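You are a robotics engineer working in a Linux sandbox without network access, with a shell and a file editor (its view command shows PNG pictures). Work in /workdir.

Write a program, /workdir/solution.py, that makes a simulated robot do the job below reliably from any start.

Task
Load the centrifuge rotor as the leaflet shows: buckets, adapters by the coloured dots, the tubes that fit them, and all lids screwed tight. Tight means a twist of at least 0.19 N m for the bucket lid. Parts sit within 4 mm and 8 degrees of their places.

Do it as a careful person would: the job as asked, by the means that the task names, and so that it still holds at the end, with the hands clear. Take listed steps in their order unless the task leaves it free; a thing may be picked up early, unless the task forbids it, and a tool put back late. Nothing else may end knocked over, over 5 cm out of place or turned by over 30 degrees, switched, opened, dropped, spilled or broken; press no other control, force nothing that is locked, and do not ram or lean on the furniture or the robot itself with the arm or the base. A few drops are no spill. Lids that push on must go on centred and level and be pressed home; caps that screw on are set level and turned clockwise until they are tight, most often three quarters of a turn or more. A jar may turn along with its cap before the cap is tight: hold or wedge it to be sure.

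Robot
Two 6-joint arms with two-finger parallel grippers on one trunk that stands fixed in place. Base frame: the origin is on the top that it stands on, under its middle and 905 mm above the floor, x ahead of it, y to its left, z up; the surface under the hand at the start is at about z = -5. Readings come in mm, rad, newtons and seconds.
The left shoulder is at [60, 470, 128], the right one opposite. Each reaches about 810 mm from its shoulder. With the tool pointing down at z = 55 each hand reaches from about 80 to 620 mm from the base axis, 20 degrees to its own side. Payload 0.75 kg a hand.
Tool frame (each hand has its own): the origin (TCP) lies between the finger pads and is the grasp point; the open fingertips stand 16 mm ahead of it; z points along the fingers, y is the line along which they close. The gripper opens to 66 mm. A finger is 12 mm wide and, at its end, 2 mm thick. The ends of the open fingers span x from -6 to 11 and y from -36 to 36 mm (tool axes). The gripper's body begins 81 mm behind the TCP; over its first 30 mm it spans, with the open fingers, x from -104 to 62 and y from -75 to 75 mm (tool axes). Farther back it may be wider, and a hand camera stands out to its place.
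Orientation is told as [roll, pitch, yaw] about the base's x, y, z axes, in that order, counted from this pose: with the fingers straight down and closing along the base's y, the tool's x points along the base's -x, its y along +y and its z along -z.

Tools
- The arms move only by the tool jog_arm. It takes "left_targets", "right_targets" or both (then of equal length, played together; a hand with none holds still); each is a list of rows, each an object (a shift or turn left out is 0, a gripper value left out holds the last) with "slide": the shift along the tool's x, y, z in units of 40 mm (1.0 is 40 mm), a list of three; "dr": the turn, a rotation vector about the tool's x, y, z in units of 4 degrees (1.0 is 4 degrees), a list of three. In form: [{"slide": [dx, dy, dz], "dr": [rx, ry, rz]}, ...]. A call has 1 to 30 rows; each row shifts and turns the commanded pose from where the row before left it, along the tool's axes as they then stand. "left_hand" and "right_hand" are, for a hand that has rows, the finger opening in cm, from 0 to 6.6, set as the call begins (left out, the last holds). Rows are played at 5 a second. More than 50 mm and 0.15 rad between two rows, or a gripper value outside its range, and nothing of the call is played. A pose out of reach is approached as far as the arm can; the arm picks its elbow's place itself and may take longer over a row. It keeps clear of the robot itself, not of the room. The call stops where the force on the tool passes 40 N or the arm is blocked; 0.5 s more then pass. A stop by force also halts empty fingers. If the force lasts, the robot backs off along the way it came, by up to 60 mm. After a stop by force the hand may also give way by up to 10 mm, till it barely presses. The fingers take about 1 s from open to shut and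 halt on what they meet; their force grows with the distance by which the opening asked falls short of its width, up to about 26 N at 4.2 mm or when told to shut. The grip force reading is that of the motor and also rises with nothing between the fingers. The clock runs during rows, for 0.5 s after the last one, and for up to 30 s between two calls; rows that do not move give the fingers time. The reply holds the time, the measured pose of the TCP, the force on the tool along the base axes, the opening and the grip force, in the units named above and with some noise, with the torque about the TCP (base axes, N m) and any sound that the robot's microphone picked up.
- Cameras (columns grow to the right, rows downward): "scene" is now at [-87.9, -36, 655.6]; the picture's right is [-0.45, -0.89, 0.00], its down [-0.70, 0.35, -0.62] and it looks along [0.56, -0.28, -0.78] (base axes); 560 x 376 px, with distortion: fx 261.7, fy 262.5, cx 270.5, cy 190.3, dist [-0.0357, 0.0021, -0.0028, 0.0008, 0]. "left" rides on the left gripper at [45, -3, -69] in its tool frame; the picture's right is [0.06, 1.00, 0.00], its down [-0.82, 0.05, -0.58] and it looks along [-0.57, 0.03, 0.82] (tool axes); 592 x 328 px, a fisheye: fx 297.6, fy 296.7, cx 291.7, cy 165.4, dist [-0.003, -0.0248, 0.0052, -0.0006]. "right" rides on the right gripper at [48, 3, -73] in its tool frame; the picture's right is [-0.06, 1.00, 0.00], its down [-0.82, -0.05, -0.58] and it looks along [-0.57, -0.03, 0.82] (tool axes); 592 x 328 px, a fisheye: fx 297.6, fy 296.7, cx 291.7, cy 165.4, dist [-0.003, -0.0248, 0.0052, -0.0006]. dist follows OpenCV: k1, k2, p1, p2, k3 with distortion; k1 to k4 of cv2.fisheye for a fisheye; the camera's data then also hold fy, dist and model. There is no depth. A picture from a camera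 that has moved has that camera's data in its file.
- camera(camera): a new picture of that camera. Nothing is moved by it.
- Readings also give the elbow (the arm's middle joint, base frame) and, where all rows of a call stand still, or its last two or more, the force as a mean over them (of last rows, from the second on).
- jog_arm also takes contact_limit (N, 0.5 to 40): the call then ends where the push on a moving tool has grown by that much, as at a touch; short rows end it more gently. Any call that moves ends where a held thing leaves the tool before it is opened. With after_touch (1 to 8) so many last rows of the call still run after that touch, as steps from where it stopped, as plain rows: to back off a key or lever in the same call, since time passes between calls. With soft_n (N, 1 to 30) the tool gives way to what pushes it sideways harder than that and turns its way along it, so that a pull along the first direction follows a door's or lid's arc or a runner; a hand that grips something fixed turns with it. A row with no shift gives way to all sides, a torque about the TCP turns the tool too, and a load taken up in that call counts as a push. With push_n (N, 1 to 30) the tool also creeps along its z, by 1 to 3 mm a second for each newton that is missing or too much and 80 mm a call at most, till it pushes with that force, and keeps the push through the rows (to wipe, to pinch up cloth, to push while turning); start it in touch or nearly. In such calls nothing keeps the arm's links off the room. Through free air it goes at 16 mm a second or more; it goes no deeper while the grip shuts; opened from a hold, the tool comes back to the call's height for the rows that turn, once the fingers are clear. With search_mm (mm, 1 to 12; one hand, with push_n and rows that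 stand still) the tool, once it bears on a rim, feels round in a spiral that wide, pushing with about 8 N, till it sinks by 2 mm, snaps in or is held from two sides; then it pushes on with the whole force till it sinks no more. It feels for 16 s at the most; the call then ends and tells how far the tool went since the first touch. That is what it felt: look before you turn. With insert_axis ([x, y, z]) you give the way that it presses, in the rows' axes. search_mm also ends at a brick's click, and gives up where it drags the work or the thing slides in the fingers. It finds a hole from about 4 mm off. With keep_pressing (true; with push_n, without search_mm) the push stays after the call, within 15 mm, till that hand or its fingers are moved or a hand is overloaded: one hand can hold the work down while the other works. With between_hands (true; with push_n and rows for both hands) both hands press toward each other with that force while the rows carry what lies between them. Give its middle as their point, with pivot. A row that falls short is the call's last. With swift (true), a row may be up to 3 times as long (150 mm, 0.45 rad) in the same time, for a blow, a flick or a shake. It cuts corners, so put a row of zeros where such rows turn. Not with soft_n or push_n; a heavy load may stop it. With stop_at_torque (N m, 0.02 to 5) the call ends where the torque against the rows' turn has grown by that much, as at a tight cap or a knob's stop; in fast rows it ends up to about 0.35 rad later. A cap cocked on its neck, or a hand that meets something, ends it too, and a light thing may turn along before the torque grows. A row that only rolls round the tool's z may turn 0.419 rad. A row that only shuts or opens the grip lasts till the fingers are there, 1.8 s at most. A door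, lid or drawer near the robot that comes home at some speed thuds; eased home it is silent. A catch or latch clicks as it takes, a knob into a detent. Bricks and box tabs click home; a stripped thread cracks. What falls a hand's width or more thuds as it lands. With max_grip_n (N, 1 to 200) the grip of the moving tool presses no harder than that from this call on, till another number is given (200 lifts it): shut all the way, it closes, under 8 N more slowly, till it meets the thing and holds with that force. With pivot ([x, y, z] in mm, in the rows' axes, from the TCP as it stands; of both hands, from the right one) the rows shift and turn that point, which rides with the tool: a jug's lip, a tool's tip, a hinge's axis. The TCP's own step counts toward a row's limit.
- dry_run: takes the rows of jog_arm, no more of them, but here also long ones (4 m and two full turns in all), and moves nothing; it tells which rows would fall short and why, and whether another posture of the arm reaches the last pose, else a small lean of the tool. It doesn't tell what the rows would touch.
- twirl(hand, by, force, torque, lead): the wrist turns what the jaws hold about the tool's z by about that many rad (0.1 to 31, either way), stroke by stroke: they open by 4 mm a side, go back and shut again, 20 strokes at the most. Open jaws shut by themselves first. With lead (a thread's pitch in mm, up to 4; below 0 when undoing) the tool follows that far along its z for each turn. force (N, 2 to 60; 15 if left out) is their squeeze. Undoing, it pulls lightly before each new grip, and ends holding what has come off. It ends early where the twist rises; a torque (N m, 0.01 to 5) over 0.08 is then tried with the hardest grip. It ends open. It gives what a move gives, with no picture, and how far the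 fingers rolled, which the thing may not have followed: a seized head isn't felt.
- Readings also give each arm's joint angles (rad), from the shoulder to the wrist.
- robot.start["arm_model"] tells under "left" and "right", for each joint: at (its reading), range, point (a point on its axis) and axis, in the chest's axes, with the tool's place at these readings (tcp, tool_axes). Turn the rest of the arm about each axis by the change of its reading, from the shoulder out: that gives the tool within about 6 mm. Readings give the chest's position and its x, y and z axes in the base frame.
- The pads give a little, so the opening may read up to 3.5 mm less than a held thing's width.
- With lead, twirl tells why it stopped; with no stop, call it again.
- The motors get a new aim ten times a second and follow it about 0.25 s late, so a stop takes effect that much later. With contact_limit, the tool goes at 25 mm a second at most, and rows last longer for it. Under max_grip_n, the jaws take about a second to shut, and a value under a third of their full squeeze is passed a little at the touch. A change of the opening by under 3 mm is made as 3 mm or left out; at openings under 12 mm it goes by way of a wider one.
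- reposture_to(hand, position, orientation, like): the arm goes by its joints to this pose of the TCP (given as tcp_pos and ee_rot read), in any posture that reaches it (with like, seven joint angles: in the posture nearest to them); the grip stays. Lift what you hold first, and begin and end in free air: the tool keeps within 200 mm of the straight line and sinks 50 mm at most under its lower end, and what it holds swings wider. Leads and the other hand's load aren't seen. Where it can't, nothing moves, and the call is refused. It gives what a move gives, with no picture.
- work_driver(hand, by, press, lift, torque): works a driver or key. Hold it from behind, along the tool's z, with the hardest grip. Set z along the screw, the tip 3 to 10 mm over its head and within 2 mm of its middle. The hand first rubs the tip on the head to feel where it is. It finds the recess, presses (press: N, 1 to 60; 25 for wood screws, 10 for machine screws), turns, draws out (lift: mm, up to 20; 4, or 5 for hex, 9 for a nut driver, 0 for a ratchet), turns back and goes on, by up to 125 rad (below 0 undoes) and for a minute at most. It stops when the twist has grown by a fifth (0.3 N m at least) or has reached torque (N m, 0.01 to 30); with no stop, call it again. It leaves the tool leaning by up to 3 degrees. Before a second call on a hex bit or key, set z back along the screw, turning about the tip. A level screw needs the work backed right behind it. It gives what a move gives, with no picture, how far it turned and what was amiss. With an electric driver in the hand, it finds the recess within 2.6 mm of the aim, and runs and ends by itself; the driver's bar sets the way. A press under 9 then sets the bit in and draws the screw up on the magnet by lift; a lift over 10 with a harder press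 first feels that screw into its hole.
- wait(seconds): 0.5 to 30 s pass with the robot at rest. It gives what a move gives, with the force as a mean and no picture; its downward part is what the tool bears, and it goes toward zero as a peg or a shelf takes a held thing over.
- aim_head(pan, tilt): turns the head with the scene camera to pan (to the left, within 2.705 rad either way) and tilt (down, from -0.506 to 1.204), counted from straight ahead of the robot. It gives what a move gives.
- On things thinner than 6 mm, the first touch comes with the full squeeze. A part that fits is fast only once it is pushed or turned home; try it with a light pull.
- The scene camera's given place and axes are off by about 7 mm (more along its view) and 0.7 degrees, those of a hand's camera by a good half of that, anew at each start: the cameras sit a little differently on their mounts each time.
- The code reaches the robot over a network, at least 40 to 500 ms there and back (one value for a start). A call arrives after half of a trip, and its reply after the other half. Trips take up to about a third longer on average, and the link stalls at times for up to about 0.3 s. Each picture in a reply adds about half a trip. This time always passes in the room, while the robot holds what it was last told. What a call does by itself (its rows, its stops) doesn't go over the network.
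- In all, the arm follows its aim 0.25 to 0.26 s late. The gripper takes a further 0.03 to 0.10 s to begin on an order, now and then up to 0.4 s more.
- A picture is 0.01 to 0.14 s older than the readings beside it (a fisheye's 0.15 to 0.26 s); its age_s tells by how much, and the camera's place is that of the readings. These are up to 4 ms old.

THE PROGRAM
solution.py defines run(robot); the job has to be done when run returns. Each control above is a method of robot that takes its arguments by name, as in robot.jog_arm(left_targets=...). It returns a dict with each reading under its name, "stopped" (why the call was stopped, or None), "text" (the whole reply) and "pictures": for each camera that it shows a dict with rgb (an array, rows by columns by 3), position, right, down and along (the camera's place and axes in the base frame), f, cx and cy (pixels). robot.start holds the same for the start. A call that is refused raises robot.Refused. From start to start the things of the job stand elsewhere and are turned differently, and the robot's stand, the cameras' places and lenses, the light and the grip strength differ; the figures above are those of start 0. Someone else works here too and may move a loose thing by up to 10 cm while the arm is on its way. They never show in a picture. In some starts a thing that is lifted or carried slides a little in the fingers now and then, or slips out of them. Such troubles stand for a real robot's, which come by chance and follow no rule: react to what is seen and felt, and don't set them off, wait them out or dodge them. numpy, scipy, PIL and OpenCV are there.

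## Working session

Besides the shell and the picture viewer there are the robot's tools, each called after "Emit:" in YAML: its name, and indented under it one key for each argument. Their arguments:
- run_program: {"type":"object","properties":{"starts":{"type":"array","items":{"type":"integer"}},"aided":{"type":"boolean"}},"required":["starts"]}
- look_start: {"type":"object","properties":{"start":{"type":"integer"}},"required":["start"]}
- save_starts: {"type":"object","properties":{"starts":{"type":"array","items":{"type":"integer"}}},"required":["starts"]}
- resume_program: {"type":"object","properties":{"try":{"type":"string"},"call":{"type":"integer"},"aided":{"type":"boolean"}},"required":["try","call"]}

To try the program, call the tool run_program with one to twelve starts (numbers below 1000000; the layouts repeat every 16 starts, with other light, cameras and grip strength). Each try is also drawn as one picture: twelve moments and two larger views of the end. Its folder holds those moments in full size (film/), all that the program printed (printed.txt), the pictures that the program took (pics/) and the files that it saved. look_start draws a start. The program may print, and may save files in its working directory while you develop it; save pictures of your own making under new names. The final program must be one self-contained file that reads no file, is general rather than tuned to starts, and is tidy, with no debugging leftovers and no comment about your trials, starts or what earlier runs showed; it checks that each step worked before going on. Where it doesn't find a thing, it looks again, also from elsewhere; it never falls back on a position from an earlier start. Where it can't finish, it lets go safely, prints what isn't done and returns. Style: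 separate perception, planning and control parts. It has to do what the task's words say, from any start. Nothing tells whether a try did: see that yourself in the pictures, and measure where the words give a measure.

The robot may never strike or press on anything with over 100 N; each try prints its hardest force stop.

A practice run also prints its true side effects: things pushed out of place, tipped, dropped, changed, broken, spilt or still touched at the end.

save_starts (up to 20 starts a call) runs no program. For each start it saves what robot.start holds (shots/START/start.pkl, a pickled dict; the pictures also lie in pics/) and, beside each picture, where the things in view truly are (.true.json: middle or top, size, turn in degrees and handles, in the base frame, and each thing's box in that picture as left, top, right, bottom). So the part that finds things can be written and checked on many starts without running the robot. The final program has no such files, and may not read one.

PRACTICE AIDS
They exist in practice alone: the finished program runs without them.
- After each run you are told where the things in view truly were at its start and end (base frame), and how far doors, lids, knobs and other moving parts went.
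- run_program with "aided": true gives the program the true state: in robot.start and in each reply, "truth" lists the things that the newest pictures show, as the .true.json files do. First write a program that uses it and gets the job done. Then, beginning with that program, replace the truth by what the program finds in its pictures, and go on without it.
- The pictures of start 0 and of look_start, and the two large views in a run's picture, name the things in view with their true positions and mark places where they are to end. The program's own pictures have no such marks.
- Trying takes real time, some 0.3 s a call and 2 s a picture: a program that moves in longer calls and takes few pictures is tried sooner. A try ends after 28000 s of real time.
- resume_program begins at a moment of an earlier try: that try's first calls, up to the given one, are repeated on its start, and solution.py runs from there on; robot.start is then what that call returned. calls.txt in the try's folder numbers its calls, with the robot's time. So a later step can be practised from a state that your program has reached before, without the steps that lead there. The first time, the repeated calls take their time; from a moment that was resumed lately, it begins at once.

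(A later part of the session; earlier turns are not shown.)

```bash
cd /workdir && tail -c 1500 src/c_perception.py; cat src/d_planning.py
```

```text
dom @ freedom.T, others)
            pose = rested(kind, camera @ fit.seen_at)
            if (fit.count > 40 and fit.match > (0.55 if kind == "lid" else max(0.42, 0.95 - colour))
                    and len(vacant(apply(pose, [UP * shape.height / 2])))):
                found.append((fit.match + colour / 2, pose))
            scores[:, near] = 0
        poses = []
        for _, pose in sorted(found, key=lambda entry: -entry[0]):
            if all(norm(pose[:2, 3] - other[:2, 3]) > 1.8 * shape.radius for other in poses):
                poses.append(pose)
        return poses

    @staticmethod
    def _read_dots(view, camera, pose):
        """The rotor's pose with the blue dots on its x axis, and how clearly the dots show."""
        tries = grid(np.arange(-10, 11, 2), np.arange(-10, 11, 2), np.radians(np.arange(-90, 90, 3)))
        dot = ring_edges(0, DOT_RADIUS * 0.6, ANY, 6)[:, :3]
        scores = 0
        for quarter, colour in enumerate(("blue", "yellow") * 2):
            angle = tries[:, 2] + quarter * np.pi / 2
            centres = np.c_[tries[:, 0] + DOT_PLACE * np.cos(angle), tries[:, 1] + DOT_PLACE * np.sin(angle),
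                            np.full(len(tries), HUB_TOP)]
            pixels = view.lens.project(apply(inverse(camera) @ pose, centres[:, None] + dot))
            scores = scores + likeness(sample(view.image, pixels), colour).mean(1) / 4
        x, y, yaw = tries[np.argmax(scores)]
        return pose @ shift(x, y) @ spin(yaw), np.max(scores)


# ======================================================================================
# Planning
# ======================================================================================


@dataclass(frozen=True)
class Handling:
    """How a kind of part is gripped and put into the rotor."""
    depth: float        # of the finger pads below its top
    side_depth: float   # the same, where it lies and is taken from above
    opening: float      # of the fingers round it
    seat: float         # of its foot above the foot of what carries it
    mouth: float        # above its seat, where it begins to enter


HANDLING = {
    "bucket": Handling(12, 15, 66, 12, 56),
    "blue adapter": Handling(6, 35, 62, 4, 74),
    "yellow adapter": Handling(6, 35, 62, 4, 74),
    "wide tube": Handling(11, 5, 54, 6, 84),
    "slim tube": Handling(11, 5, 44, 6, 84),
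    "lid": Handling(17, 28, 66, 73.5, 4.5),
}
LOADS = (("bucket", "blue adapter", "wide tube", "lid"), ("bucket", "yellow adapter", "slim tube", "lid"))
TILTS = np.radians([0, 5, 10, 15, 20, 25, 30, 35, 40, 45, -10, -20, -30, -40, -45])
SIDE_TILTS = np.radians(grid((1, -1), (45, 60, 30, 75, 90, 105, 120, 135, 150)).prod(1))
HEADINGS = np.radians(np.arange(0, 360, 15))
HOVER = 55.0
SPARE = 0.15
STRAY = 100.0           # how far somebody may move a loose part
ELBOW_ROOM = 150.0
THREAD_PITCH = 3.0
TURN_STEP = 0.025
TRAY_HALF, TRAY_THICKNESS = (160.0, 410.0), 4.0
SHELF_AHEAD = 202.0     # of the rotor; a shelf runs along the tray's far side
LEAFLET_LEFT, LEAFLET_TOP = 480.0, 240.0
TRUNK_RADIUS = 70.0


class Slot:
    """One of the rotor's four places, with the parts that it is to get and those that it has."""

    def __init__(self, rotor, quarter):
        self.rotor, self.quarter = rotor, quarter
        self.kinds = LOADS[quarter % 2]
        self.parts = []
        self.turned = 0.0
        self.tight = False

    @property
    def wanted(self):
        """The kind of part that comes next, if any."""
        return (self.kinds + (None,))[len(self.parts)]

    @property
    def frame(self):
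        return self.rotor.pose @ spin(self.quarter * np.pi / 2) @ shift(SLOT_PLACE)

    @property
    def pins(self):
        """The frame whose y axis the bucket swings about."""
        return make_pose(self.frame[:3, :3], apply(self.parts[0].pose, UP * PIN_HEIGHT))

    @property
    def swing(self):
        top = apply(inverse(self.pins), self.parts[-1].top) if self.parts else UP
        return np.arctan2(top[0], top[2])

    def swung(self, angle):
        """The motion of a swing by this angle."""
        return self.pins @ make_pose(rot_y(angle)) @ inverse(self.pins)

    def seat(self, kind):
        """Where a part of this kind is to sit: upright, under the mouth of what carries it."""
        level, below = self.kinds.index(kind), self.frame
        if level:
            carrier = self.parts[level == 2]
            below = make_pose(below[:3, :3], carrier.top - UP * carrier.shape.height)
        screwed = THREAD_PITCH * self.turned / (2 * np.pi) * (kind == "lid")
        return below @ shift(z=HANDLING[kind].seat - screwed)


@dataclass
class Move:
    """Carry a part into a slot or, to take it up afresh, to a free spot on the tray."""
    cost: float
    side: str
    part: Thing
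    tilt: float
    take: float         # the hand's heading about the part's axis where it is taken
    put: float          # and about the axis of its place
    slot: Slot = None
    spot: np.ndarray = None
    tweak: np.ndarray = field(default_factory=shift)    # tried where the part does not go in as aimed

    @property
    def place(self):
        return (self.slot.seat(self.part.kind) if self.slot else self.spot) @ self.tweak


def grasp(kind, heading, tilt, deeper=0.0):
    """The tool's pose in the frame of the part that it grips."""
    top, handling = SHAPES[kind].height, HANDLING[kind]
    height = np.interp(abs(tilt), np.radians([35, 90, 135]),
                       [top - handling.depth, top - handling.side_depth, handling.depth]) - deeper
    pads = shift(0 if kind == "lid" else -2, 0, -9)
    return make_pose(rot_z(heading) @ rot_y(-tilt) @ DOWN, UP * height) @ pads


def hand_points(opening):
    """Points on the outside of the hand, in the tool's frame."""
    fingers = [grid(xs, (opening / 2 + out) * np.array([-1, 1]), [z]) for xs, out, z in
               (((-3, 9), 2, 13), ((-9, 13), 10, -2), ((-16, 20), 22, -20), ((-24, 24), 45, -35))]
    camera = grid((25, 65), (-20, 20), (-58, -100))
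    rail = grid((-35, 0, 35), np.linspace(-78, 78, 5), (-75, -130))
    bracket = np.vstack([grid((-70, -104), (-32, 0, 32), (-81, -140)), grid([-118], (-25, 25), [-125])])
    wrist = grid((-40, 40), (-40, 40), (-170, -240))
    return np.vstack(fingers + [camera, rail, bracket, wrist])


def part_points(part):
    """Points on the outside of a part, in its frame."""
    rings = [(z, radius) for bottom, top, radius in part.shape.barrels for z in (bottom, top)]
    rings += [(PIN_HEIGHT - PIN_RADIUS, PIN_END)] * (part.kind == "bucket")
    return np.vstack([ring_edges(z, radius, ANY, 10)[:, :3] for z, radius in rings])


def stance_of(rig, tool):
    """The wrist's position, the hand's swing from the arm's own direction, its pitch and its lean."""
    wrist = apply(tool, -UP * HAND_LENGTH)
    heading, lean, pitch = Rotation.from_matrix(tool[:3, :3] @ DOWN).as_euler("ZXY")
    return np.r_[wrist, wrap(heading - bearing(wrist - rig.shoulder)), pitch, lean]


def tool_at(rig, stance):
    heading = stance[3] + bearing(stance[:3] - rig.shoulder)
    rotation = rot_z(heading) @ rot_x(stance[5]) @ rot_y(stance[4]) @ DOWN
    return make_pose(rotation, stance[:3]) @ shift(z=HAND_LENGTH)


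def eased(rig, tool):
    """The tool's pose, pitched about its own origin just as far as the arm's length calls for."""
    axis = unit(np.cross(tool[:3, 3] - rig.shoulder, UP))
    poses = (nudged(tool, np.r_[0, 0, 0, axis * pitch]) for pitch in np.arange(0, 0.7, 0.02))
    return next((pose for pose in poses if rig.joints(pose)[2] > JOINT_MIN[2] + 0.02), tool)


def between(rig, start, goal, step):
    """Evenly spaced tool poses that lead from the start to the goal."""
    a, b = stance_of(rig, start), stance_of(rig, goal)
    count = int(max(norm(goal[:3, 3] - start[:3, 3]) / step, norm(b[3:] - a[3:]) / 0.12)) + 1
    return [tool_at(rig, stance) for stance in np.linspace(a, b, count + 1)[1:]]


class Planner:
    """Chooses arms, grasps and routes from what the world's estimate holds."""

    def __init__(self, world, rigs):
        self.world, self.rigs = world, rigs
        self.tray = None
        self.failures = []      # the moves that went wrong

    def map_tray(self):
        """Take the tray's direction from where the parts stand about the rotor."""
        places = np.array([thing.middle[:2] for thing in self.world.things])
        across = np.linalg.svd(places - places.mean(0))[2][1]
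        self.tray = shift(*self.world.of_kind("rotor")[0].middle[:2]) @ spin(bearing(across * np.sign(across[0])))

    def bench_spots(self, centre, radius, step):
        """Spots about the centre where a part may have come to rest: on the tray or on the bench beside it."""
        spots = apply(self.tray, grid(np.arange(-340, SHELF_AHEAD, step), np.arange(-520, LEAFLET_LEFT, step), [0]))
        for rig in self.rigs.values():
            spots = spots[abs(spots - rig.shoulder)[:, :2].max(1) > 110]
        return spots[norm(spots[:, :2] - centre[:2]) < radius, :2]

    def obstacles(self, ignore=(), stray=0.0):
        """Upright cylinders (x, y, radius, top) that cover all that stands about, or has strayed that far."""
        discs = [(*rig.shoulder[:2], 85, 170) for rig in self.rigs.values()]
        discs += [(*thing.home[:2, 3], 42, RACK_TOP) for thing in self.world.things if thing.is_tube]
        for thing in self.world.things:
            if thing in ignore:
                continue
            radius = max(barrel[2] for barrel in thing.shape.barrels)
            room = radius + stray * (not thing.seated and not thing.is_tube)
            for x, y, z in np.linspace(thing.pose[:3, 3], thing.top, 4 if slant(thing.pose) > 0.2 else 2):
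                discs.append((x, y, room, z + radius * np.sin(slant(thing.pose))))
            if thing.kind == "bucket":
                discs.append((*thing.middle[:2], PIN_END, thing.middle[2] + 11))
            if thing.kind == "rotor":
                discs.append((*thing.middle[:2], np.hypot(FORK_END, FORK_OUTER), HUB_TOP))
        return np.array(discs)

    def sink(self, tool, points, discs, margin):
        """How far the tool must rise to lift the points, given in its frame, over all near them."""
        points = apply(tool, points)
        near = norm(points[:, None, :2] - discs[:, :2]) < discs[:, 2] + margin
        heights = np.where(near, discs[:, 3], -TRAY_THICKNESS).max(1)
        heights[norm(points[:, :2]) < TRUNK_RADIUS] = np.inf
        if self.tray is not None:
            on_tray = apply(inverse(self.tray), points)[:, :2]
            regions = [on_tray[:, 0] > SHELF_AHEAD, on_tray[:, 1] > LEAFLET_LEFT, (abs(on_tray) < TRAY_HALF).all(1)]
            heights = np.maximum(heights, np.select(regions, [np.inf, LEAFLET_TOP, 0], -np.inf))
        return np.max(heights - points[:, 2])

    def steered(self, tool, points):
        """The tool's pose, shifted as far as is needed to keep the points off the trunk and the shelf."""
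        placed = apply(tool, points)[:, :2]
        away = rot_z(bearing(placed.mean(0)))
        along, aside = (placed @ away[:2, :2]).T
        depth = (TRUNK_RADIUS + 1) ** 2 - aside ** 2
        tool = shift(*away[:, 0] * np.max(np.sqrt(depth[depth > 0]) - along[depth > 0], initial=0)) @ tool
        if self.tray is None:
            return tool
        excess = max(apply(inverse(self.tray) @ tool, points)[:, 0].max() - SHELF_AHEAD + 1, 0)
        return shift(*-excess * self.tray[:3, 0]) @ tool

    def route(self, side, start, goal, points, ignore=()):
        """Tool poses that carry the points over all in between, or None if out of reach."""
        rig, discs = self.rigs[side], self.obstacles(ignore, STRAY)
        raised = [start] + between(rig, start, goal, 22)
        for clearance in (14, 8):
            raised = [self.steered(tool, points) for tool in raised]
            own = np.array([tool[2, 3] for tool in raised])
            need = own + [max(self.sink(tool, points, discs, 12) + clearance, 0) for tool in raised]
            if np.isinf(need).any():
                return None
            need = np.maximum(need, np.maximum(np.r_[need[1:], 0], np.r_[0, need[:-1]]))
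            arch = np.minimum(np.maximum.accumulate(need), np.maximum.accumulate(need[::-1])[::-1])
            raised = [eased(rig, shift(z=lift) @ tool) for lift, tool in zip(arch - own, raised)]
        route = between(rig, start, raised[0], 18) + raised[1:] + between(rig, raised[-1], goal, 12)
        smooth = np.abs(np.diff([rig.joints(tool) for tool in route], axis=0)).max() < 0.7
        return route if smooth and all(rig.reaches(tool, -0.03) for tool in raised) else None

    def resting_pose(self, side, outward, height):
        """The hand drawn in, with the arm turned outward by this angle."""
        rig = self.rigs[side]
        wrist = rig.shoulder + rot_z(outward * np.sign(rig.shoulder[1])) @ [190, 0, 0]
        tool = tool_at(rig, np.r_[wrist[:2], height + HAND_LENGTH, 0, 0, 0])
        return self.steered(tool, hand_points(FULL_OPENING))

    def viewpoint(self, side, targets, swing, tilt=0.0, lean=0.0):
        """A free tool pose, held so, whose camera looks at the first of the targets that allows one."""
        rig, discs = self.rigs[side], self.obstacles(stray=STRAY / 2)
        for outward, target, distance in product((0, 0.25, 0.5), targets, (120, 160, 200)):
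            turn = rot_z(bearing(target - rig.shoulder)) @ rot_y(-outward) @ rot_z(swing) @ rot_y(-tilt) @ rot_x(lean)
            tool = make_pose(turn @ DOWN, target) @ shift(0.3 * distance, 0, -distance)
            if rig.reaches(tool, 0.35) and self.sink(tool, hand_points(FULL_OPENING), discs, 30) < -35:
                return tool
        return None

    def lookouts(self, start):
        """Points all over the tray and the bench before it, the nearest to the start first."""
        points = apply(self.tray, grid((-220, -80, 80), np.linspace(-420, 420, 7), [40]))
        return list(points[np.argsort(norm(points - start))])

    def _heading_costs(self, side, kind, place, tilt, lift, discs, liked_swing=0.0):
        """For each heading, the cost of gripping a part at this place; infinite where it can't be."""
        rig, costs = self.rigs[side], np.full(len(HEADINGS), np.inf)
        points = hand_points(HANDLING[kind].opening)
        if norm(place[:2, 3] - rig.shoulder[:2]) < 800:
            for index, heading in enumerate(HEADINGS):
                tool = place @ grasp(kind, heading, tilt)
                approach = [tool @ shift(z=-back) for back in (0, HOVER, HOVER / 2)]
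                if (tool[2, 2] < 0.05 and abs(tool[2, 1]) < 0.2
                        and all(rig.reaches(pose, SPARE) for pose in [shift(z=lift) @ tool] + approach[:2])
                        and all(self.sink(pose, points, discs, 4) < -2 for pose in approach)):
                    costs[index] = (0.02 * abs(stance_of(rig, tool)[3] - liked_swing)
                                    + 0.2 * (self.sink(tool, points, discs, 15) > -2))
        return costs

    def _direct(self, side, part, start, slot=None, spot=None):
        """The cheapest way for one arm to carry the part from the start pose, or None."""
        kind = part.kind
        place = slot.seat(kind) if slot else spot
        around_start = self.obstacles([part])
        around_place = self.obstacles([part] + (slot.parts if slot else []))
        tops = [thing.top[2] for thing in self.world.things if thing.seated]
        lift = max(tops + [HUB_TOP]) + 18 - place[2, 3] if slot else 60
        screwed = kind == "lid" and slot is not None
        failed = [move.tilt for move in self.failures if move.side == side and move.part is part]
        for tilt in TILTS if slant(start) < 0.5 else SIDE_TILTS:
            take = self._heading_costs(side, kind, start, tilt, 60, around_start)
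            if np.isinf(take).all() or failed.count(tilt) > 1:
                continue
            put = self._heading_costs(side, kind, place, tilt, lift, around_place, 1.5 * screwed)
            costs = take[:, None] + put
            if kind == "bucket":
                costs += 0.3 * np.abs(np.cos(2 * HEADINGS))[:, None]    # the camera sees a pin best aslant
                if slot:
                    costs[np.abs(np.sin(HEADINGS[:, None] - HEADINGS)) > 0.01] = np.inf
            for i, j in zip(*np.unravel_index(np.argsort(costs, None)[:3], costs.shape)):
                if np.isinf(costs[i, j]):
                    break
                held = grasp(kind, HEADINGS[i], tilt)
                points = np.vstack([hand_points(2 * part.shape.radius), apply(inverse(held), part_points(part))])
                above = shift(z=lift) @ place @ grasp(kind, HEADINGS[j], tilt)
                if self.route(side, start @ held, above, points, [part]):
                    awkward = (tilt / (0.25 if screwed else 0.35 if slot or part.is_tube else 0.6)) ** 2
                    cost = costs[i, j] + awkward + 0.3 * len(failed)
                    return Move(cost, side, part, tilt, HEADINGS[i], HEADINGS[j], slot, spot)
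        return None

    def _free_spots(self, part, radius):
        """Spots on the tray with room for a thing of this radius."""
        discs, halves = self.obstacles([part]), np.subtract(TRAY_HALF, radius + 25)
        spots = apply(self.tray, grid(*(np.arange(-half, half, 15) for half in halves), [0]))[:, :2]
        return spots[(norm(spots[:, None] - discs[:, :2]) - discs[:, 2]).min(1) > radius + 18]

    def _relays(self, part, slot):
        """First legs of ways that set the part down on the tray nearer to the slot."""
        spots = self._free_spots(part, part.shape.radius)
        reach = {side: np.maximum(norm(spots - rig.shoulder[:2]), 450) for side, rig in self.rigs.items()}
        for first, second in product(self.rigs, repeat=2) if len(spots) else ():
            best = np.argmin(np.maximum(reach[first], reach[second] + 30) + 0.05 * norm(spots - part.middle[:2]))
            spot = shift(*spots[best])
            last = self._direct(second, part, spot, slot)
            move = last and self._direct(first, part, part.pose, spot=spot)
            if move:
                move.cost += last.cost + 0.8
                yield move

    def _resting_places(self, side, part):
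        """Where the arm might leave the part: first standing, then lying across the arm's direction."""
        shoulder, half = self.rigs[side].shoulder[:2], part.shape.height / 2
        if part.is_tube:
            yield part.home
        for lying in (True,) if part.is_tube else (False, True):
            spots = self._free_spots(part, half if lying else part.shape.radius)
            spots = spots[abs(norm(spots - shoulder) - 380) < 170]
            while len(spots):
                spot = spots[norm(spots - part.middle[:2]).argmin()]
                spots = spots[norm(spots - spot) > 75]
                across = [spin(bearing(shoulder - spot) + turn) @ LYING for turn in (np.pi / 2, -np.pi / 2)]
                for attitude in across if lying else STANDING:
                    yield rested(part.kind, shift(*spot) @ attitude @ shift(z=-half))

    def _righting(self, side, part, start, slot, steps):
        """The first of at most so many moves that get a fallen part upright, or None."""
        for place in self._resting_places(side, part):
            upright = slant(place) < 0.5
            move = (upright or steps > 1) and self._direct(side, part, start, spot=place)
            if move and (upright or part.is_tube and self._direct(side, part, place, slot)
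                         or self._righting(side, part, place, slot, steps - 1)):
                move.cost += 0.8 if upright else 25
                return move
        return None

    def _clearing(self, part):
        """Moves that set a neighbour aside, to make room for the hand about a fallen part."""
        for other, side in product(self.world.things[1:], self.rigs):
            distance = norm(other.middle - part.middle)
            if distance < ELBOW_ROOM and slant(other.pose) < 0.5 and not (other.seated or other.is_tube):
                spots = self._free_spots(other, other.shape.radius)
                spots = spots[norm(spots - part.middle[:2]) > ELBOW_ROOM + 15]
                for spot in spots[np.argsort(abs(norm(spots - self.rigs[side].shoulder[:2]) - 400))[:2]]:
                    move = self._direct(side, other, other.pose, spot=shift(*spot))
                    if move:
                        move.cost += distance / 20
                        yield move

    def best_move(self, slot, parts, side_costs):
        """The best next move that brings one of the parts toward the slot, or None."""
        parts = [part for part in parts if part.kind == slot.wanted]
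        fallen = [part for part in parts if slant(part.pose) > 0.5]
        moves = [move for part, side in product(parts, self.rigs)
                 if (part.is_tube or part not in fallen) and (move := self._direct(side, part, part.pose, slot))]
        if all(move.cost > 0.8 for move in moves):
            moves += [move for part in parts if not (part.is_tube or part in fallen)
                      for move in self._relays(part, slot)]
        if all(move.part in fallen for move in moves):
            moves += [move for part, side in product(fallen, self.rigs)
                      if (move := self._righting(side, part, part.pose, slot, 2))]
        moves = moves or [move for part in fallen for move in self._clearing(part)]
        return min(moves, default=None, key=lambda move: move.cost + side_costs[move.side])

    def way_back(self, side, part, tool):
        """The move that leaves a part on the tray in the grip that the tool has on it, or None."""
        held, discs = inverse(part.pose) @ tool, self.obstacles([part])
        tilt, take = np.arctan2(-held[2, 0], -held[2, 2]), bearing(held[:, 1]) - np.pi / 2
        for place in self._resting_places(side, part):
            costs = self._heading_costs(side, part.kind, place, tilt, 40, discs, stance_of(self.rigs[side], tool)[3])
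            if np.isfinite(costs).any():
                return Move(costs.min(), side, part, tilt, take, HEADINGS[costs.argmin()], spot=place)
        return None

    def handle(self, slot, sides):
        """The arm and the grasp for the top part of a swung bucket, or None."""
        part, discs = slot.parts[-1], self.obstacles(slot.parts)
        for tilt, side in product(TILTS, sides):
            costs = sum(self._heading_costs(side, part.kind, pose, tilt, 0, discs)
                        for pose in (part.pose, slot.swung(-slot.swing) @ part.pose))
            if np.isfinite(costs).any():
                return side, grasp(part.kind, HEADINGS[costs.argmin()], tilt)
        return None

    def helix(self, side, lid, tool, step):
        """Tool poses, a step apart, that screw the gripped lid down for as long as there is room."""
        rig, discs, points = self.rigs[side], self.obstacles([lid]), hand_points(FULL_OPENING)
        axis = shift(*apply(lid.pose, UP * (lid.shape.height - 12)))
        poses, roll = [], -np.inf
        for angle in np.arange(0, 2 * np.pi, step):
            pose = axis @ shift(z=-THREAD_PITCH * angle / (2 * np.pi)) @ spin(-angle) @ inverse(axis) @ tool
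            before, roll = roll, rig.joints(pose)[5]
            if roll < before or not rig.reaches(pose) or self.sink(pose, points, discs, 3) > 0:
                break
            poses.append(pose)
        return poses

    def stroke(self, slot, sides):
        """The arm and the grasp that can turn the slot's lid far while leaning least, or None."""
        lid = slot.parts[-1]
        for deeper, tilt in ((0, 0), (8, 0), (8, 0.06), (4, 0.12), (0, 0.2), (-6, 0.3)):
            for side in sides:
                grasps = [grasp("lid", heading, tilt, deeper) for heading in HEADINGS]
                grasps = [held for held in grasps if self.rigs[side].reaches(lid.pose @ held, 0.06)]
                rooms = [len(self.helix(side, lid, lid.pose @ held, 0.2)) for held in grasps]
                if max(rooms, default=0) > 6:
                    return side, grasps[np.argmax(rooms)]
        return None
```

```bash
cd /workdir && cat src/f_job.py
```

```text
# ======================================================================================
# The job
# ======================================================================================

CALIBRATION_STANCES = ((0, 0, 0), (0.5, 0.4, 0.2), (1.5, -0.2, -0.2), (2.5, 0.1, 0.1), (1.2, 0.25, 0.3),
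                       (0, -0.35, 0), (-1.2, 0.25, -0.3), (-2.5, 0.1, -0.1), (-1.5, -0.2, 0.2), (-0.4, 0.5, -0.2))
TIGHT_TORQUE = 0.36     # as read, with the wrist's friction in it
LEAST_TURN, MOST_TURN = 1.5 * np.pi, 6 * np.pi
MOST_SWING = 0.1
MOST_STEPS = 90
SIDESTEPS = (shift(y=1.5), shift(y=-1.5), shift(x=1.5), shift(x=-1.5))


class Loader:
    """Does the steps of the leaflet in their order and checks each."""

    def __init__(self, robot):
        self.link = Link(robot)
        self.arms = {side: Arm(self.link, side) for side in SHOULDERS}
        self.head = HeadRig()
        rigs = {side: arm.rig for side, arm in self.arms.items()}
        self.world = World([self.head, *rigs.values()])
        self.planner = Planner(self.world, rigs)
        self.active = None
        self.slots = []

    @property
    def rotor(self):
        return self.world.things[0]

    # ---- getting about

    def travel(self, arm, goal, opening=None):
        points = hand_points(arm.opening if arm.load else FULL_OPENING)
        if arm.load:
            points = np.vstack([points, apply(inverse(arm.tool) @ arm.load.pose, part_points(arm.load))])
        route = self.planner.route(arm.side, arm.tool, goal, points, [arm.load])
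        if not route:
            via = self.planner.resting_pose(arm.side, -0.6, 270)
            legs = [self.planner.route(arm.side, *ends, points, [arm.load]) for ends in ((arm.tool, via), (via, goal))]
            if not all(legs):
                raise Setback(f"there is no free way for the {arm.side} arm")
            route = legs[0] + legs[1]
        arm.follow(route, **({f"{arm.side}_hand": opening / 10} if opening else {}))

    def park(self, arm):
        self.travel(arm, self.planner.resting_pose(arm.side, -0.3, 295))
        self.travel(arm, self.planner.resting_pose(arm.side, 0.7, 295))

    def activate(self, side):
        """Make this the arm that works, with the other out of its way."""
        arm = self.arms.get(side)
        if self.active and self.active is not arm:
            self.park(self.active)
        self.active = arm
        return arm

    # ---- looking

    def head_view(self, pan, tilt):
        self.link.call("aim_head", pan=float(pan), tilt=float(tilt))
        return self.scene_view()

    def scene_view(self):
        picture = self.link.picture("scene")
        view = View(picture, self.head, given_pose(picture))
        if self.active:
            view.blank(self.active.rig.body(self.active.joints))
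        return view

    def survey(self):
        """Find the rotor and all parts with the scene camera."""
        pan, _ = self.link.readings["head pan, tilt"]
        for turn, tilt in ((0, 1.0), (-0.35, 0.9), (0.35, 0.9), (0, 0.75)):
            view = self.head_view(pan + turn, tilt)
            for kind, count in WANTED.items():
                missing = count - len(self.world.of_kind(kind))
                if missing and (kind == "rotor" or self.world.things):
                    spots = (spots_around(np.array([335, 0]), 185, 520, 8) if kind == "rotor"
                             else spots_around(self.rotor.middle, 220, 460, 4))
                    for pose in self.world.search(view, kind, spots, STANDING)[:missing]:
                        self.world.loosen_resting(self.world.add(kind, pose), 20)
            self.world.observe(view)
            if len(self.world.things) == sum(WANTED.values()):
                break
        if len(self.world.things) < sum(WANTED.values()) / 2:
            raise Unfinished("the tray with the rotor is not found")
        for thing in self.world.things[1:]:
            self.world.widen([thing], [4, 4, 0, 0, 0, 0.15])
        self.planner.map_tray()
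        for kind, count in WANTED.items():
            for _ in range(count - len(self.world.of_kind(kind))):
                self.world.add(kind, self.rotor.pose).lose()
        self.slots = [Slot(self.rotor, quarter) for quarter in range(4)]

    def calibrate(self, arm):
        """Look at the things from many sides to learn where the arm and its camera truly are."""
        rotor, *parts = self.world.things
        parts.sort(key=lambda part: (part.kind == "lid", abs(norm(part.middle - arm.rig.shoulder) - 380)))
        targets = [rotor.middle + UP * 50] + [part.middle for part in parts]
        good = 0
        self.travel(arm, self.planner.resting_pose(arm.side, -0.3, 295))
        for stance in CALIBRATION_STANCES:
            tool = self.planner.viewpoint(arm.side, targets, *stance)
            if tool is not None:
                self.travel(arm, tool)
                good += max(self.world.observe(arm.view()).values(), default=0) > 0.7
        arm.calibrated = good >= 5

    def employ(self, side):
        """Make this the arm that works, with a fresh try at its calibration if that failed before."""
        arm = self.activate(side)
        if not arm.calibrated:
            self.calibrate(arm)
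        if not arm.calibrated:
            raise Setback(f"the {arm.side} camera does not see the things where they should be")
        return arm

    def look_at(self, target, swing=0.0):
        """Bring a hand's camera over the target; gives that arm, or None if it is out of reach."""
        for side in sorted(self.arms, key=lambda side: norm(SHOULDERS[side] - target)):
            tool = self.planner.viewpoint(side, [target], swing)
            if tool is not None:
                arm = self.employ(side)
                self.travel(arm, tool, FULL_OPENING)
                return arm
        return None

    def locate(self, arm, part, doubt):
        """Look closely at a loose part; tells whether it is where it is thought to be."""
        view, before = arm.view(), part.pose
        self.world.loosen_resting(part, doubt)
        match = self.world.observe(view, [part]).get(part, 0)
        flip = reversed_pose(part.kind, part.pose) @ inverse(part.pose)
        if part.astray and not part.lost and self.world.reconsider(view, [part], [flip]):
            self.world.loosen_resting(part, 2)
            match = self.world.observe(view, [part]).get(part, 0)
        if part.kind == "bucket" and match > 0.4:
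            self.world.aim_pins(view, part)
            self.world.loosen_resting(part, 1)
            match = self.world.observe(view).get(part, 0)
        if match < 0.5:
            part.pose = before
            part.lose()
        elif slant(part.pose) < 0.2 and part.pose[2, 3] < 12:
            part.home = rested(part.kind, part.pose)
        return not part.lost

    def inspect_load(self, arm, pins=False):
        """See how the part sits in the fingers; tells whether it is seen there."""
        part = arm.load
        if not arm.has_hold_of(part):
            raise Setback(f"the {part.kind} is not in the fingers")
        view, pinch = arm.view(), arm.pinch
        slips = [shift(z=-slide) @ pinch @ make_pose(rot_y(angle)) @ inverse(pinch)
                 for angle, slide in grid(np.radians(np.arange(-60, 61, 3)), (-3, 0, 3, 6, 10, 15))]
        self.world.reconsider(view, [part], slips)
        self.world.loosen(part, [0.7, 1, 2, 0.012, 0.012, 0.02], arm.pinch)
        seen = self.world.observe(view, [part]).get(part, 0) > World.MATCH
        if seen and pins:
            self.world.aim_pins(view, part)
        return seen

    def inspect_slot(self, arm, slot):
        """See how the parts in a slot sit; tells how well the uppermost matches the picture."""
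        view, top = arm.view(), slot.parts[-1]
        self.world.widen(self.loaded(), np.array([0.1, 0.1, 0, 0, 0, 0.001]) * (10 if top.kind == "lid" else 1))
        self.world.reconsider(view, slot.parts, [slot.swung(angle) for angle in np.radians(np.arange(-40, 41, 2))])
        self.world.widen(slot.parts, [0.6, 0.8, 0.3, 0.004, 0.012, 0.01], slot.pins)
        return self.world.observe(view, [top]).get(top, 0)

    # ---- finding things again

    def find_rotor(self):
        """Follow the rotor, with all that is in it, to where it has been moved."""
        self.activate(None)
        rotor, loaded = self.rotor, self.loaded()
        poses = self.world.search(self.scene_view(), "rotor", spots_around(rotor.middle, 160, 160, 8), STANDING)
        if not poses:
            raise Unfinished("the rotor is not found again")
        pose = poses[0] @ spin(np.pi * (poses[0][:3, 0] @ rotor.pose[:3, 0] < 0))
        self.world.move(loaded, pose @ inverse(rotor.pose))
        rotor.misses = 0
        for swing in (1.0, -1.0):
            arm = self.look_at(rotor.middle + UP * 50, swing)
            if arm:
                self.world.widen(loaded, [5, 5, 0, 0, 0, 0.05])
                self.world.observe(arm.view(), [rotor])

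    def find_in_slot(self, part, slot):
        """Tells whether a part that was lost over the slot has fallen in, wholly or part of the way."""
        for swing in (0.0, 1.2, -1.2):
            arm = self.look_at(apply(slot.frame, UP * 100), swing)
            if arm:
                place, part.misses, part.sunk = slot.seat(part.kind), 0, 0
                part.pose = place @ spin(bearing((inverse(place) @ part.pose)[:, 0]))
                lifts = [shift(z=height) for height in np.arange(0, HANDLING[part.kind].mouth + 3, 3)]
                self.world.reconsider(arm.view(), [part], lifts)
                if self.locate(arm, part, 2):
                    if part.kind != "lid" and norm(offset(part.pose, place)[:3]) < 5:
                        self.seat(part, slot)
                    return True
        return False

    def confirm(self, part):
        """Look at a part from beyond each of its ends; tells whether it is truly there."""
        looks = 0
        for end in (1, -1):
            arm = self.look_at(part.middle + end * 75 * part.pose[:3, 2] * (1 - UP), 0.5 * end)
            if arm and not self.locate(arm, part, 4):
                return False
            looks += bool(arm)
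        if not looks:
            part.lose()
        return not part.lost

    def find_on_bench(self, part):
        """Search with the scene camera, then look closely wherever the part may be; tells whether it is found."""
        self.activate(None)
        last, part.sunk = np.r_[part.middle[:2], 40], Thing(part.kind).sunk
        sightings = self.world.search(self.scene_view(), part.kind, self.planner.bench_spots(last, 450, 5), ATTITUDES)
        targets = [np.r_[apply(pose, UP * np.mean(part.shape.coloured))[:2], 40] for pose in sightings[:3]]
        for target in targets + [last] + self.planner.lookouts(last):
            arm = self.look_at(target)
            poses = arm and self.world.search(arm.view(), part.kind, self.planner.bench_spots(target, 170, 4), ATTITUDES)
            for pose in poses[:2] if poses else ():
                part.pose, part.misses = pose, 0
                if self.confirm(part):
                    return True
        return False

    def find_again(self, part):
        for slot in self.slots:
            if part in slot.parts:
                self.unseat(slot)
            if slot.wanted == part.kind and norm(offset(part.pose, slot.frame)[:2]) < 20:
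                if self.find_in_slot(part, slot):
                    return
        if not self.find_on_bench(part):
            raise Unfinished(f"a {part.kind} is not found")

    # ---- handling

    def take(self, arm, move):
        """Grip the part and lift it; tells False if it stands otherwise than the move was planned for."""
        part, handling = move.part, HANDLING[move.part.kind]
        held, planned = grasp(part.kind, move.take, move.tilt), part.pose
        self.travel(arm, part.pose @ held @ shift(z=-HOVER), handling.opening)
        if not self.locate(arm, part, 7):
            return False
        moved = offset(part.pose, planned)
        if norm(moved[:3]) > 20 or norm(moved[3:]) > 0.35:
            return False
        arm.straight(part.pose @ held @ shift(z=-handling.depth - 17), 7)
        if not self.locate(arm, part, 2):
            raise Setback(f"the {part.kind} is not where it was")
        if not arm.settle(part.pose @ held, 1.8, 2.0):
            raise Setback(f"the fingers do not get round the {part.kind}")
        arm.hold(part)
        arm.straight(shift(z=50 if part.is_tube else 25) @ arm.tool, 7)
        part.sunk, lifted = 0, part.top
        if not self.inspect_load(arm, pins=part.kind == "bucket"):
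            raise Setback(f"the {part.kind} is not seen in the fingers")
        if abs(move.tilt) < 0.65 and lifted[2] - part.top[2] > handling.depth:
            raise Setback(f"the {part.kind} has slid to the fingertips")
        return True

    def tool_for(self, arm, move, height):
        """The tool's pose that has its load at this height above the move's place."""
        held = inverse(arm.load.pose) @ arm.tool
        heading = move.take if move.slot and arm.load.kind == "bucket" else bearing(held[:, 1]) - np.pi / 2
        return shift(z=height) @ move.place @ spin(move.put - heading) @ held

    def lower(self, arm, move, height):
        """Lower the load to this height above its place; tells whether it got there unhindered."""
        arm.descend(self.tool_for(arm, move, height))
        short = offset(arm.load.pose, move.place)[2] - max(height, 0)
        if height < 0:
            return short < (3.2 if move.slot and move.part.kind == "lid" else 5)
        return short < (1.5 if arm.pressing else 4)

    def line_up(self, arm, move, high, low):
        """Come down from the one height to the other till the load hangs right above its place."""
        for tolerance in (0.9, 1.2, 1.6, 2.2):
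            arm.straight(self.tool_for(arm, move, (high + low) / 2))
            if self.inspect_load(arm):
                if move.slot and self.rotor.misses:
                    raise Setback("the rotor is not seen where it was")
                arm.straight(self.tool_for(arm, move, low))
                if norm(offset(arm.load.pose, move.place)[:2]) < tolerance:
                    return
            arm.straight(self.tool_for(arm, move, high), 7)
        raise Setback(f"the {arm.load.kind} does not come over its place")

    def let_go(self, arm):
        arm.release(HANDLING[arm.load.kind].opening)
        arm.back_off(45)

    def set_down(self, arm, move):
        """Leave the load on the tray, or a tube in its hole of the rack."""
        part, racked = move.part, move.part.is_tube and slant(move.spot) < 0.5
        self.travel(arm, self.tool_for(arm, move, 22 + RACK_TOP * racked))
        if racked:
            self.line_up(arm, move, RACK_TOP + 22, RACK_TOP)
            if not all(self.lower(arm, move, height) for height in (28, 18, 8)):
                raise Setback("the tube does not go into the rack")
        else:
            self.inspect_load(arm)
            self.lower(arm, move, 8)
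        self.lower(arm, move, -1)
        part.pose, part.sunk = rested(part.kind, part.pose), Thing(part.kind).sunk
        part.astray = slant(move.spot) > 0.5
        self.let_go(arm)
        self.locate(arm, part, 3)

    def loaded(self):
        return [self.rotor] + [part for slot in self.slots for part in slot.parts]

    def seat(self, part, slot):
        """Take the part as sitting in the slot, with the play that it has there."""
        place = slot.seat(part.kind)
        part.pose = place @ spin(bearing((inverse(place) @ part.pose)[:, 0]))
        part.seated, part.astray, part.sunk = True, False, HANDLING[part.kind].mouth * (part.kind != "lid")
        self.world.loosen(part, [0.8, 0.8, 0.3, 0.008, 0.008, 0.02], shift(*part.middle))
        if part not in slot.parts:
            slot.parts.append(part)

    def unseat(self, slot):
        """Take the slot's top part as loose again."""
        part, slot.turned, slot.tight = slot.parts.pop(), 0.0, False
        part.seated, part.astray = False, True

    def leave(self, arm, slot):
        """Let go of the part in the slot, and see that it stays there; of a lid, the next grip tells that."""
        part = arm.load
        self.seat(part, slot)
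        self.let_go(arm)
        if self.inspect_slot(arm, slot) < 0.5 and part.kind != "lid":
            part.lose()

    def insert(self, arm, move):
        part, mouth = move.part, HANDLING[move.part.kind].mouth
        if part.kind == "lid":
            heights = (-1, -3)
            self.travel(arm, self.tool_for(arm, move, 68))
            self.inspect_load(arm)
            if not self.lower(arm, move, 45) or not self.lower(arm, move, mouth + 22):
                raise Setback("the lid does not pass over the tube")
        else:
            heights = (mouth - 5, mouth - 15, mouth / 2 - 8, 8, -1.5)
            self.travel(arm, self.tool_for(arm, move, mouth + 22))
        for move.tweak in (shift(),) + (spin(0.14), spin(-0.14)) * (part.kind == "bucket") + SIDESTEPS:
            self.line_up(arm, move, mouth + 22, mouth + 3)
            if all(self.lower(arm, move, height) for height in heights):
                break
            arm.straight(self.tool_for(arm, move, mouth + 22), 7)
        else:
            raise Setback(f"the {part.kind} does not go in")
        if part.kind == "lid":
            part.seated = True
            move.slot.parts.append(part)
            self.screw(arm, move.slot, press=2.5)
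        self.leave(arm, move.slot)

    def screw(self, arm, slot, press):
        """Turn the gripped lid clockwise for one stroke, or till it is tight."""
        lid = arm.load
        path = self.planner.helix(arm.side, lid, shift(z=-press) @ arm.tool, TURN_STEP)
        done, wary = 0, 0
        while done < len(path) - 3 and not slot.tight and arm.has_hold_of(lid):
            if wary or arm.twist > TIGHT_TORQUE / 2:
                done, wary = done + 1, max(wary - 1, 0)
                arm.attempt([path[done]], touching=True)
                slot.tight = arm.twist > TIGHT_TORQUE
            else:
                wary = 10 * bool(arm.attempt(path[done + 3:done + 80:3], touching=True, stop_at_torque=0.2))
                done = max(np.argmin([abs(arm.rig.joints(pose)[5] - arm.joints[5]) for pose in path]), done + 1)
        if slot.tight and slot.turned + done * TURN_STEP < LEAST_TURN:
            # A lid that binds so soon sits cocked.
            slot.tight = False
            arm.attempt(path[done::-3], touching=True)
        else:
            slot.turned += done * TURN_STEP

    def grip_in_slot(self, slot, plan):
        """Grip the slot's top part with the arm and the grasp that the plan gives."""
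        part = slot.parts[-1]
        found = plan(slot, sorted(self.arms, key=lambda side: self.arms[side] is not self.active))
        if found is None:
            raise Unfinished(f"a {part.kind} in the rotor is out of reach")
        arm, held = self.employ(found[0]), found[1]
        self.travel(arm, eased(arm.rig, part.pose @ held @ shift(z=-45)), HANDLING[part.kind].opening)
        self.inspect_slot(arm, slot)
        if self.rotor.misses:
            raise Setback("the rotor is not seen where it was")
        arm.straight(eased(arm.rig, part.pose @ held @ shift(z=-25)))
        if not arm.settle(part.pose @ held, 2.0, 3.0):
            raise Setback(f"the fingers do not get round the {part.kind}")
        arm.hold(part)
        return arm

    def tighten(self, slot):
        """Turn the slot's lid on by a stroke; one that finds no thread is to be put on anew."""
        arm = self.grip_in_slot(slot, self.planner.stroke)
        self.screw(arm, slot, press=1.0)
        self.leave(arm, slot)
        if slot.turned > MOST_TURN and not slot.tight:
            self.unseat(slot)

    def straighten(self, slot):
        """Swing the slot's bucket back upright."""
        arm = self.grip_in_slot(slot, self.planner.handle)
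        motion = slot.swung(-slot.swing)
        arm.follow([slot.swung(-share * slot.swing) @ arm.tool for share in np.linspace(0.2, 1, 5)], touching=True)
        self.world.move(slot.parts[:-1], motion)
        self.leave(arm, slot)

    # ---- the order of work

    def next_move(self):
        """The next move of the leaflet's present step; a part astray and the hardest slot come first."""
        level = min(len(slot.parts) for slot in self.slots)
        slots = [slot for slot in self.slots if len(slot.parts) == level]
        loose = [part for part in self.world.things if not part.seated]
        side_costs = {side: 0.12 * (arm is not self.active) + 0.2 * (not arm.calibrated)
                      for side, arm in self.arms.items()}
        for parts in ([part for part in loose if part.astray], loose):
            moves = [move for slot in slots if (move := self.planner.best_move(slot, parts, side_costs))]
            if moves:
                return max(moves, key=lambda move: move.cost)
        raise Unfinished("no part for the next step can be brought to the rotor")

    def carry_out(self, move):
        arm = self.employ(move.side)
        self.planner.failures.append(move)
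        if self.take(arm, move):
            (self.insert if move.slot else self.set_down)(arm, move)
            self.planner.failures.pop()

    def advance(self):
        """Do the one thing that is due next."""
        self.world.observe(self.scene_view())
        lost = [thing for thing in self.world.things if thing.lost]
        swung = [slot for slot in self.slots if abs(slot.swing) > MOST_SWING]
        slack = [slot for slot in self.slots if not slot.wanted and not slot.tight]
        if self.rotor.lost:
            self.find_rotor()
        elif lost:
            self.find_again(lost[0])
        elif swung:
            self.straighten(swung[0])
        elif slack:
            self.tighten(slack[0])
        else:
            self.carry_out(self.next_move())

    def recover(self):
        """After a setback, empty the hand safely and draw it clear."""
        arm = self.active
        part = arm and arm.load
        if part and not part.seated and not arm.has_hold_of(part):
            part.lose()
            arm.release(arm.opening)
            arm.back_off(45)
        elif part and not part.seated:
            move = self.planner.way_back(arm.side, part, arm.tool)
            if move is None:
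                raise Unfinished(f"there is no place to leave the {part.kind}")
            self.set_down(arm, move)
        elif part:
            self.let_go(arm)
        elif arm:
            with suppress(Setback):
                arm.back_off(30)

    def prepare(self):
        for arm in self.arms.values():
            self.park(arm)
        self.survey()
        for side in sorted(SHOULDERS, key=lambda side: -norm(SHOULDERS[side] - self.rotor.middle)):
            with suppress(Setback):
                self.calibrate(self.activate(side))

    def left_to_do(self):
        """What is still amiss, in words."""
        amiss = [] if self.slots else ["the rotor is not loaded"]
        for slot in self.slots:
            if slot.wanted:
                amiss.append(f"place {slot.quarter + 1} lacks its " + ", ".join(slot.kinds[len(slot.parts):]))
            elif not slot.tight:
                amiss.append(f"the lid of place {slot.quarter + 1} is not tight")
            elif abs(slot.swing) > MOST_SWING:
                amiss.append(f"the bucket of place {slot.quarter + 1} hangs askew")
        return amiss

    def load(self):
        troubles = 0
        for _ in range(MOST_STEPS):
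            try:
                if troubles:
                    self.recover()
                if not self.left_to_do():
                    return
                self.advance()
                troubles = 0
            except Setback:
                troubles += 1
                if troubles > 7:
                    raise
        raise Unfinished("too many steps have gone wrong")

    def withdraw(self):
        """Leave what is still held on whatever is below it, and take the hands away."""
        arm = self.active
        if arm and arm.load:
            with suppress(Setback, Unfinished):
                self.recover()
        with suppress(Setback):
            if arm and arm.load:
                lowest = apply(arm.load.pose, part_points(arm.load))[:, 2].min()
                arm.attempt(between(arm.rig, arm.tool, shift(z=-lowest) @ arm.tool, 4), contact_limit=25)
                self.let_go(arm)
            self.activate(None)


def run(robot):
    loader = Loader(robot)
    try:
        loader.prepare()
        loader.load()
    except (Setback, Unfinished) as trouble:
        print(f"Not done, because {trouble}:", "; ".join(loader.left_to_do()))
    else:
        print("The rotor is loaded and all four lids are tight.")
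    finally:
        loader.withdraw()
```

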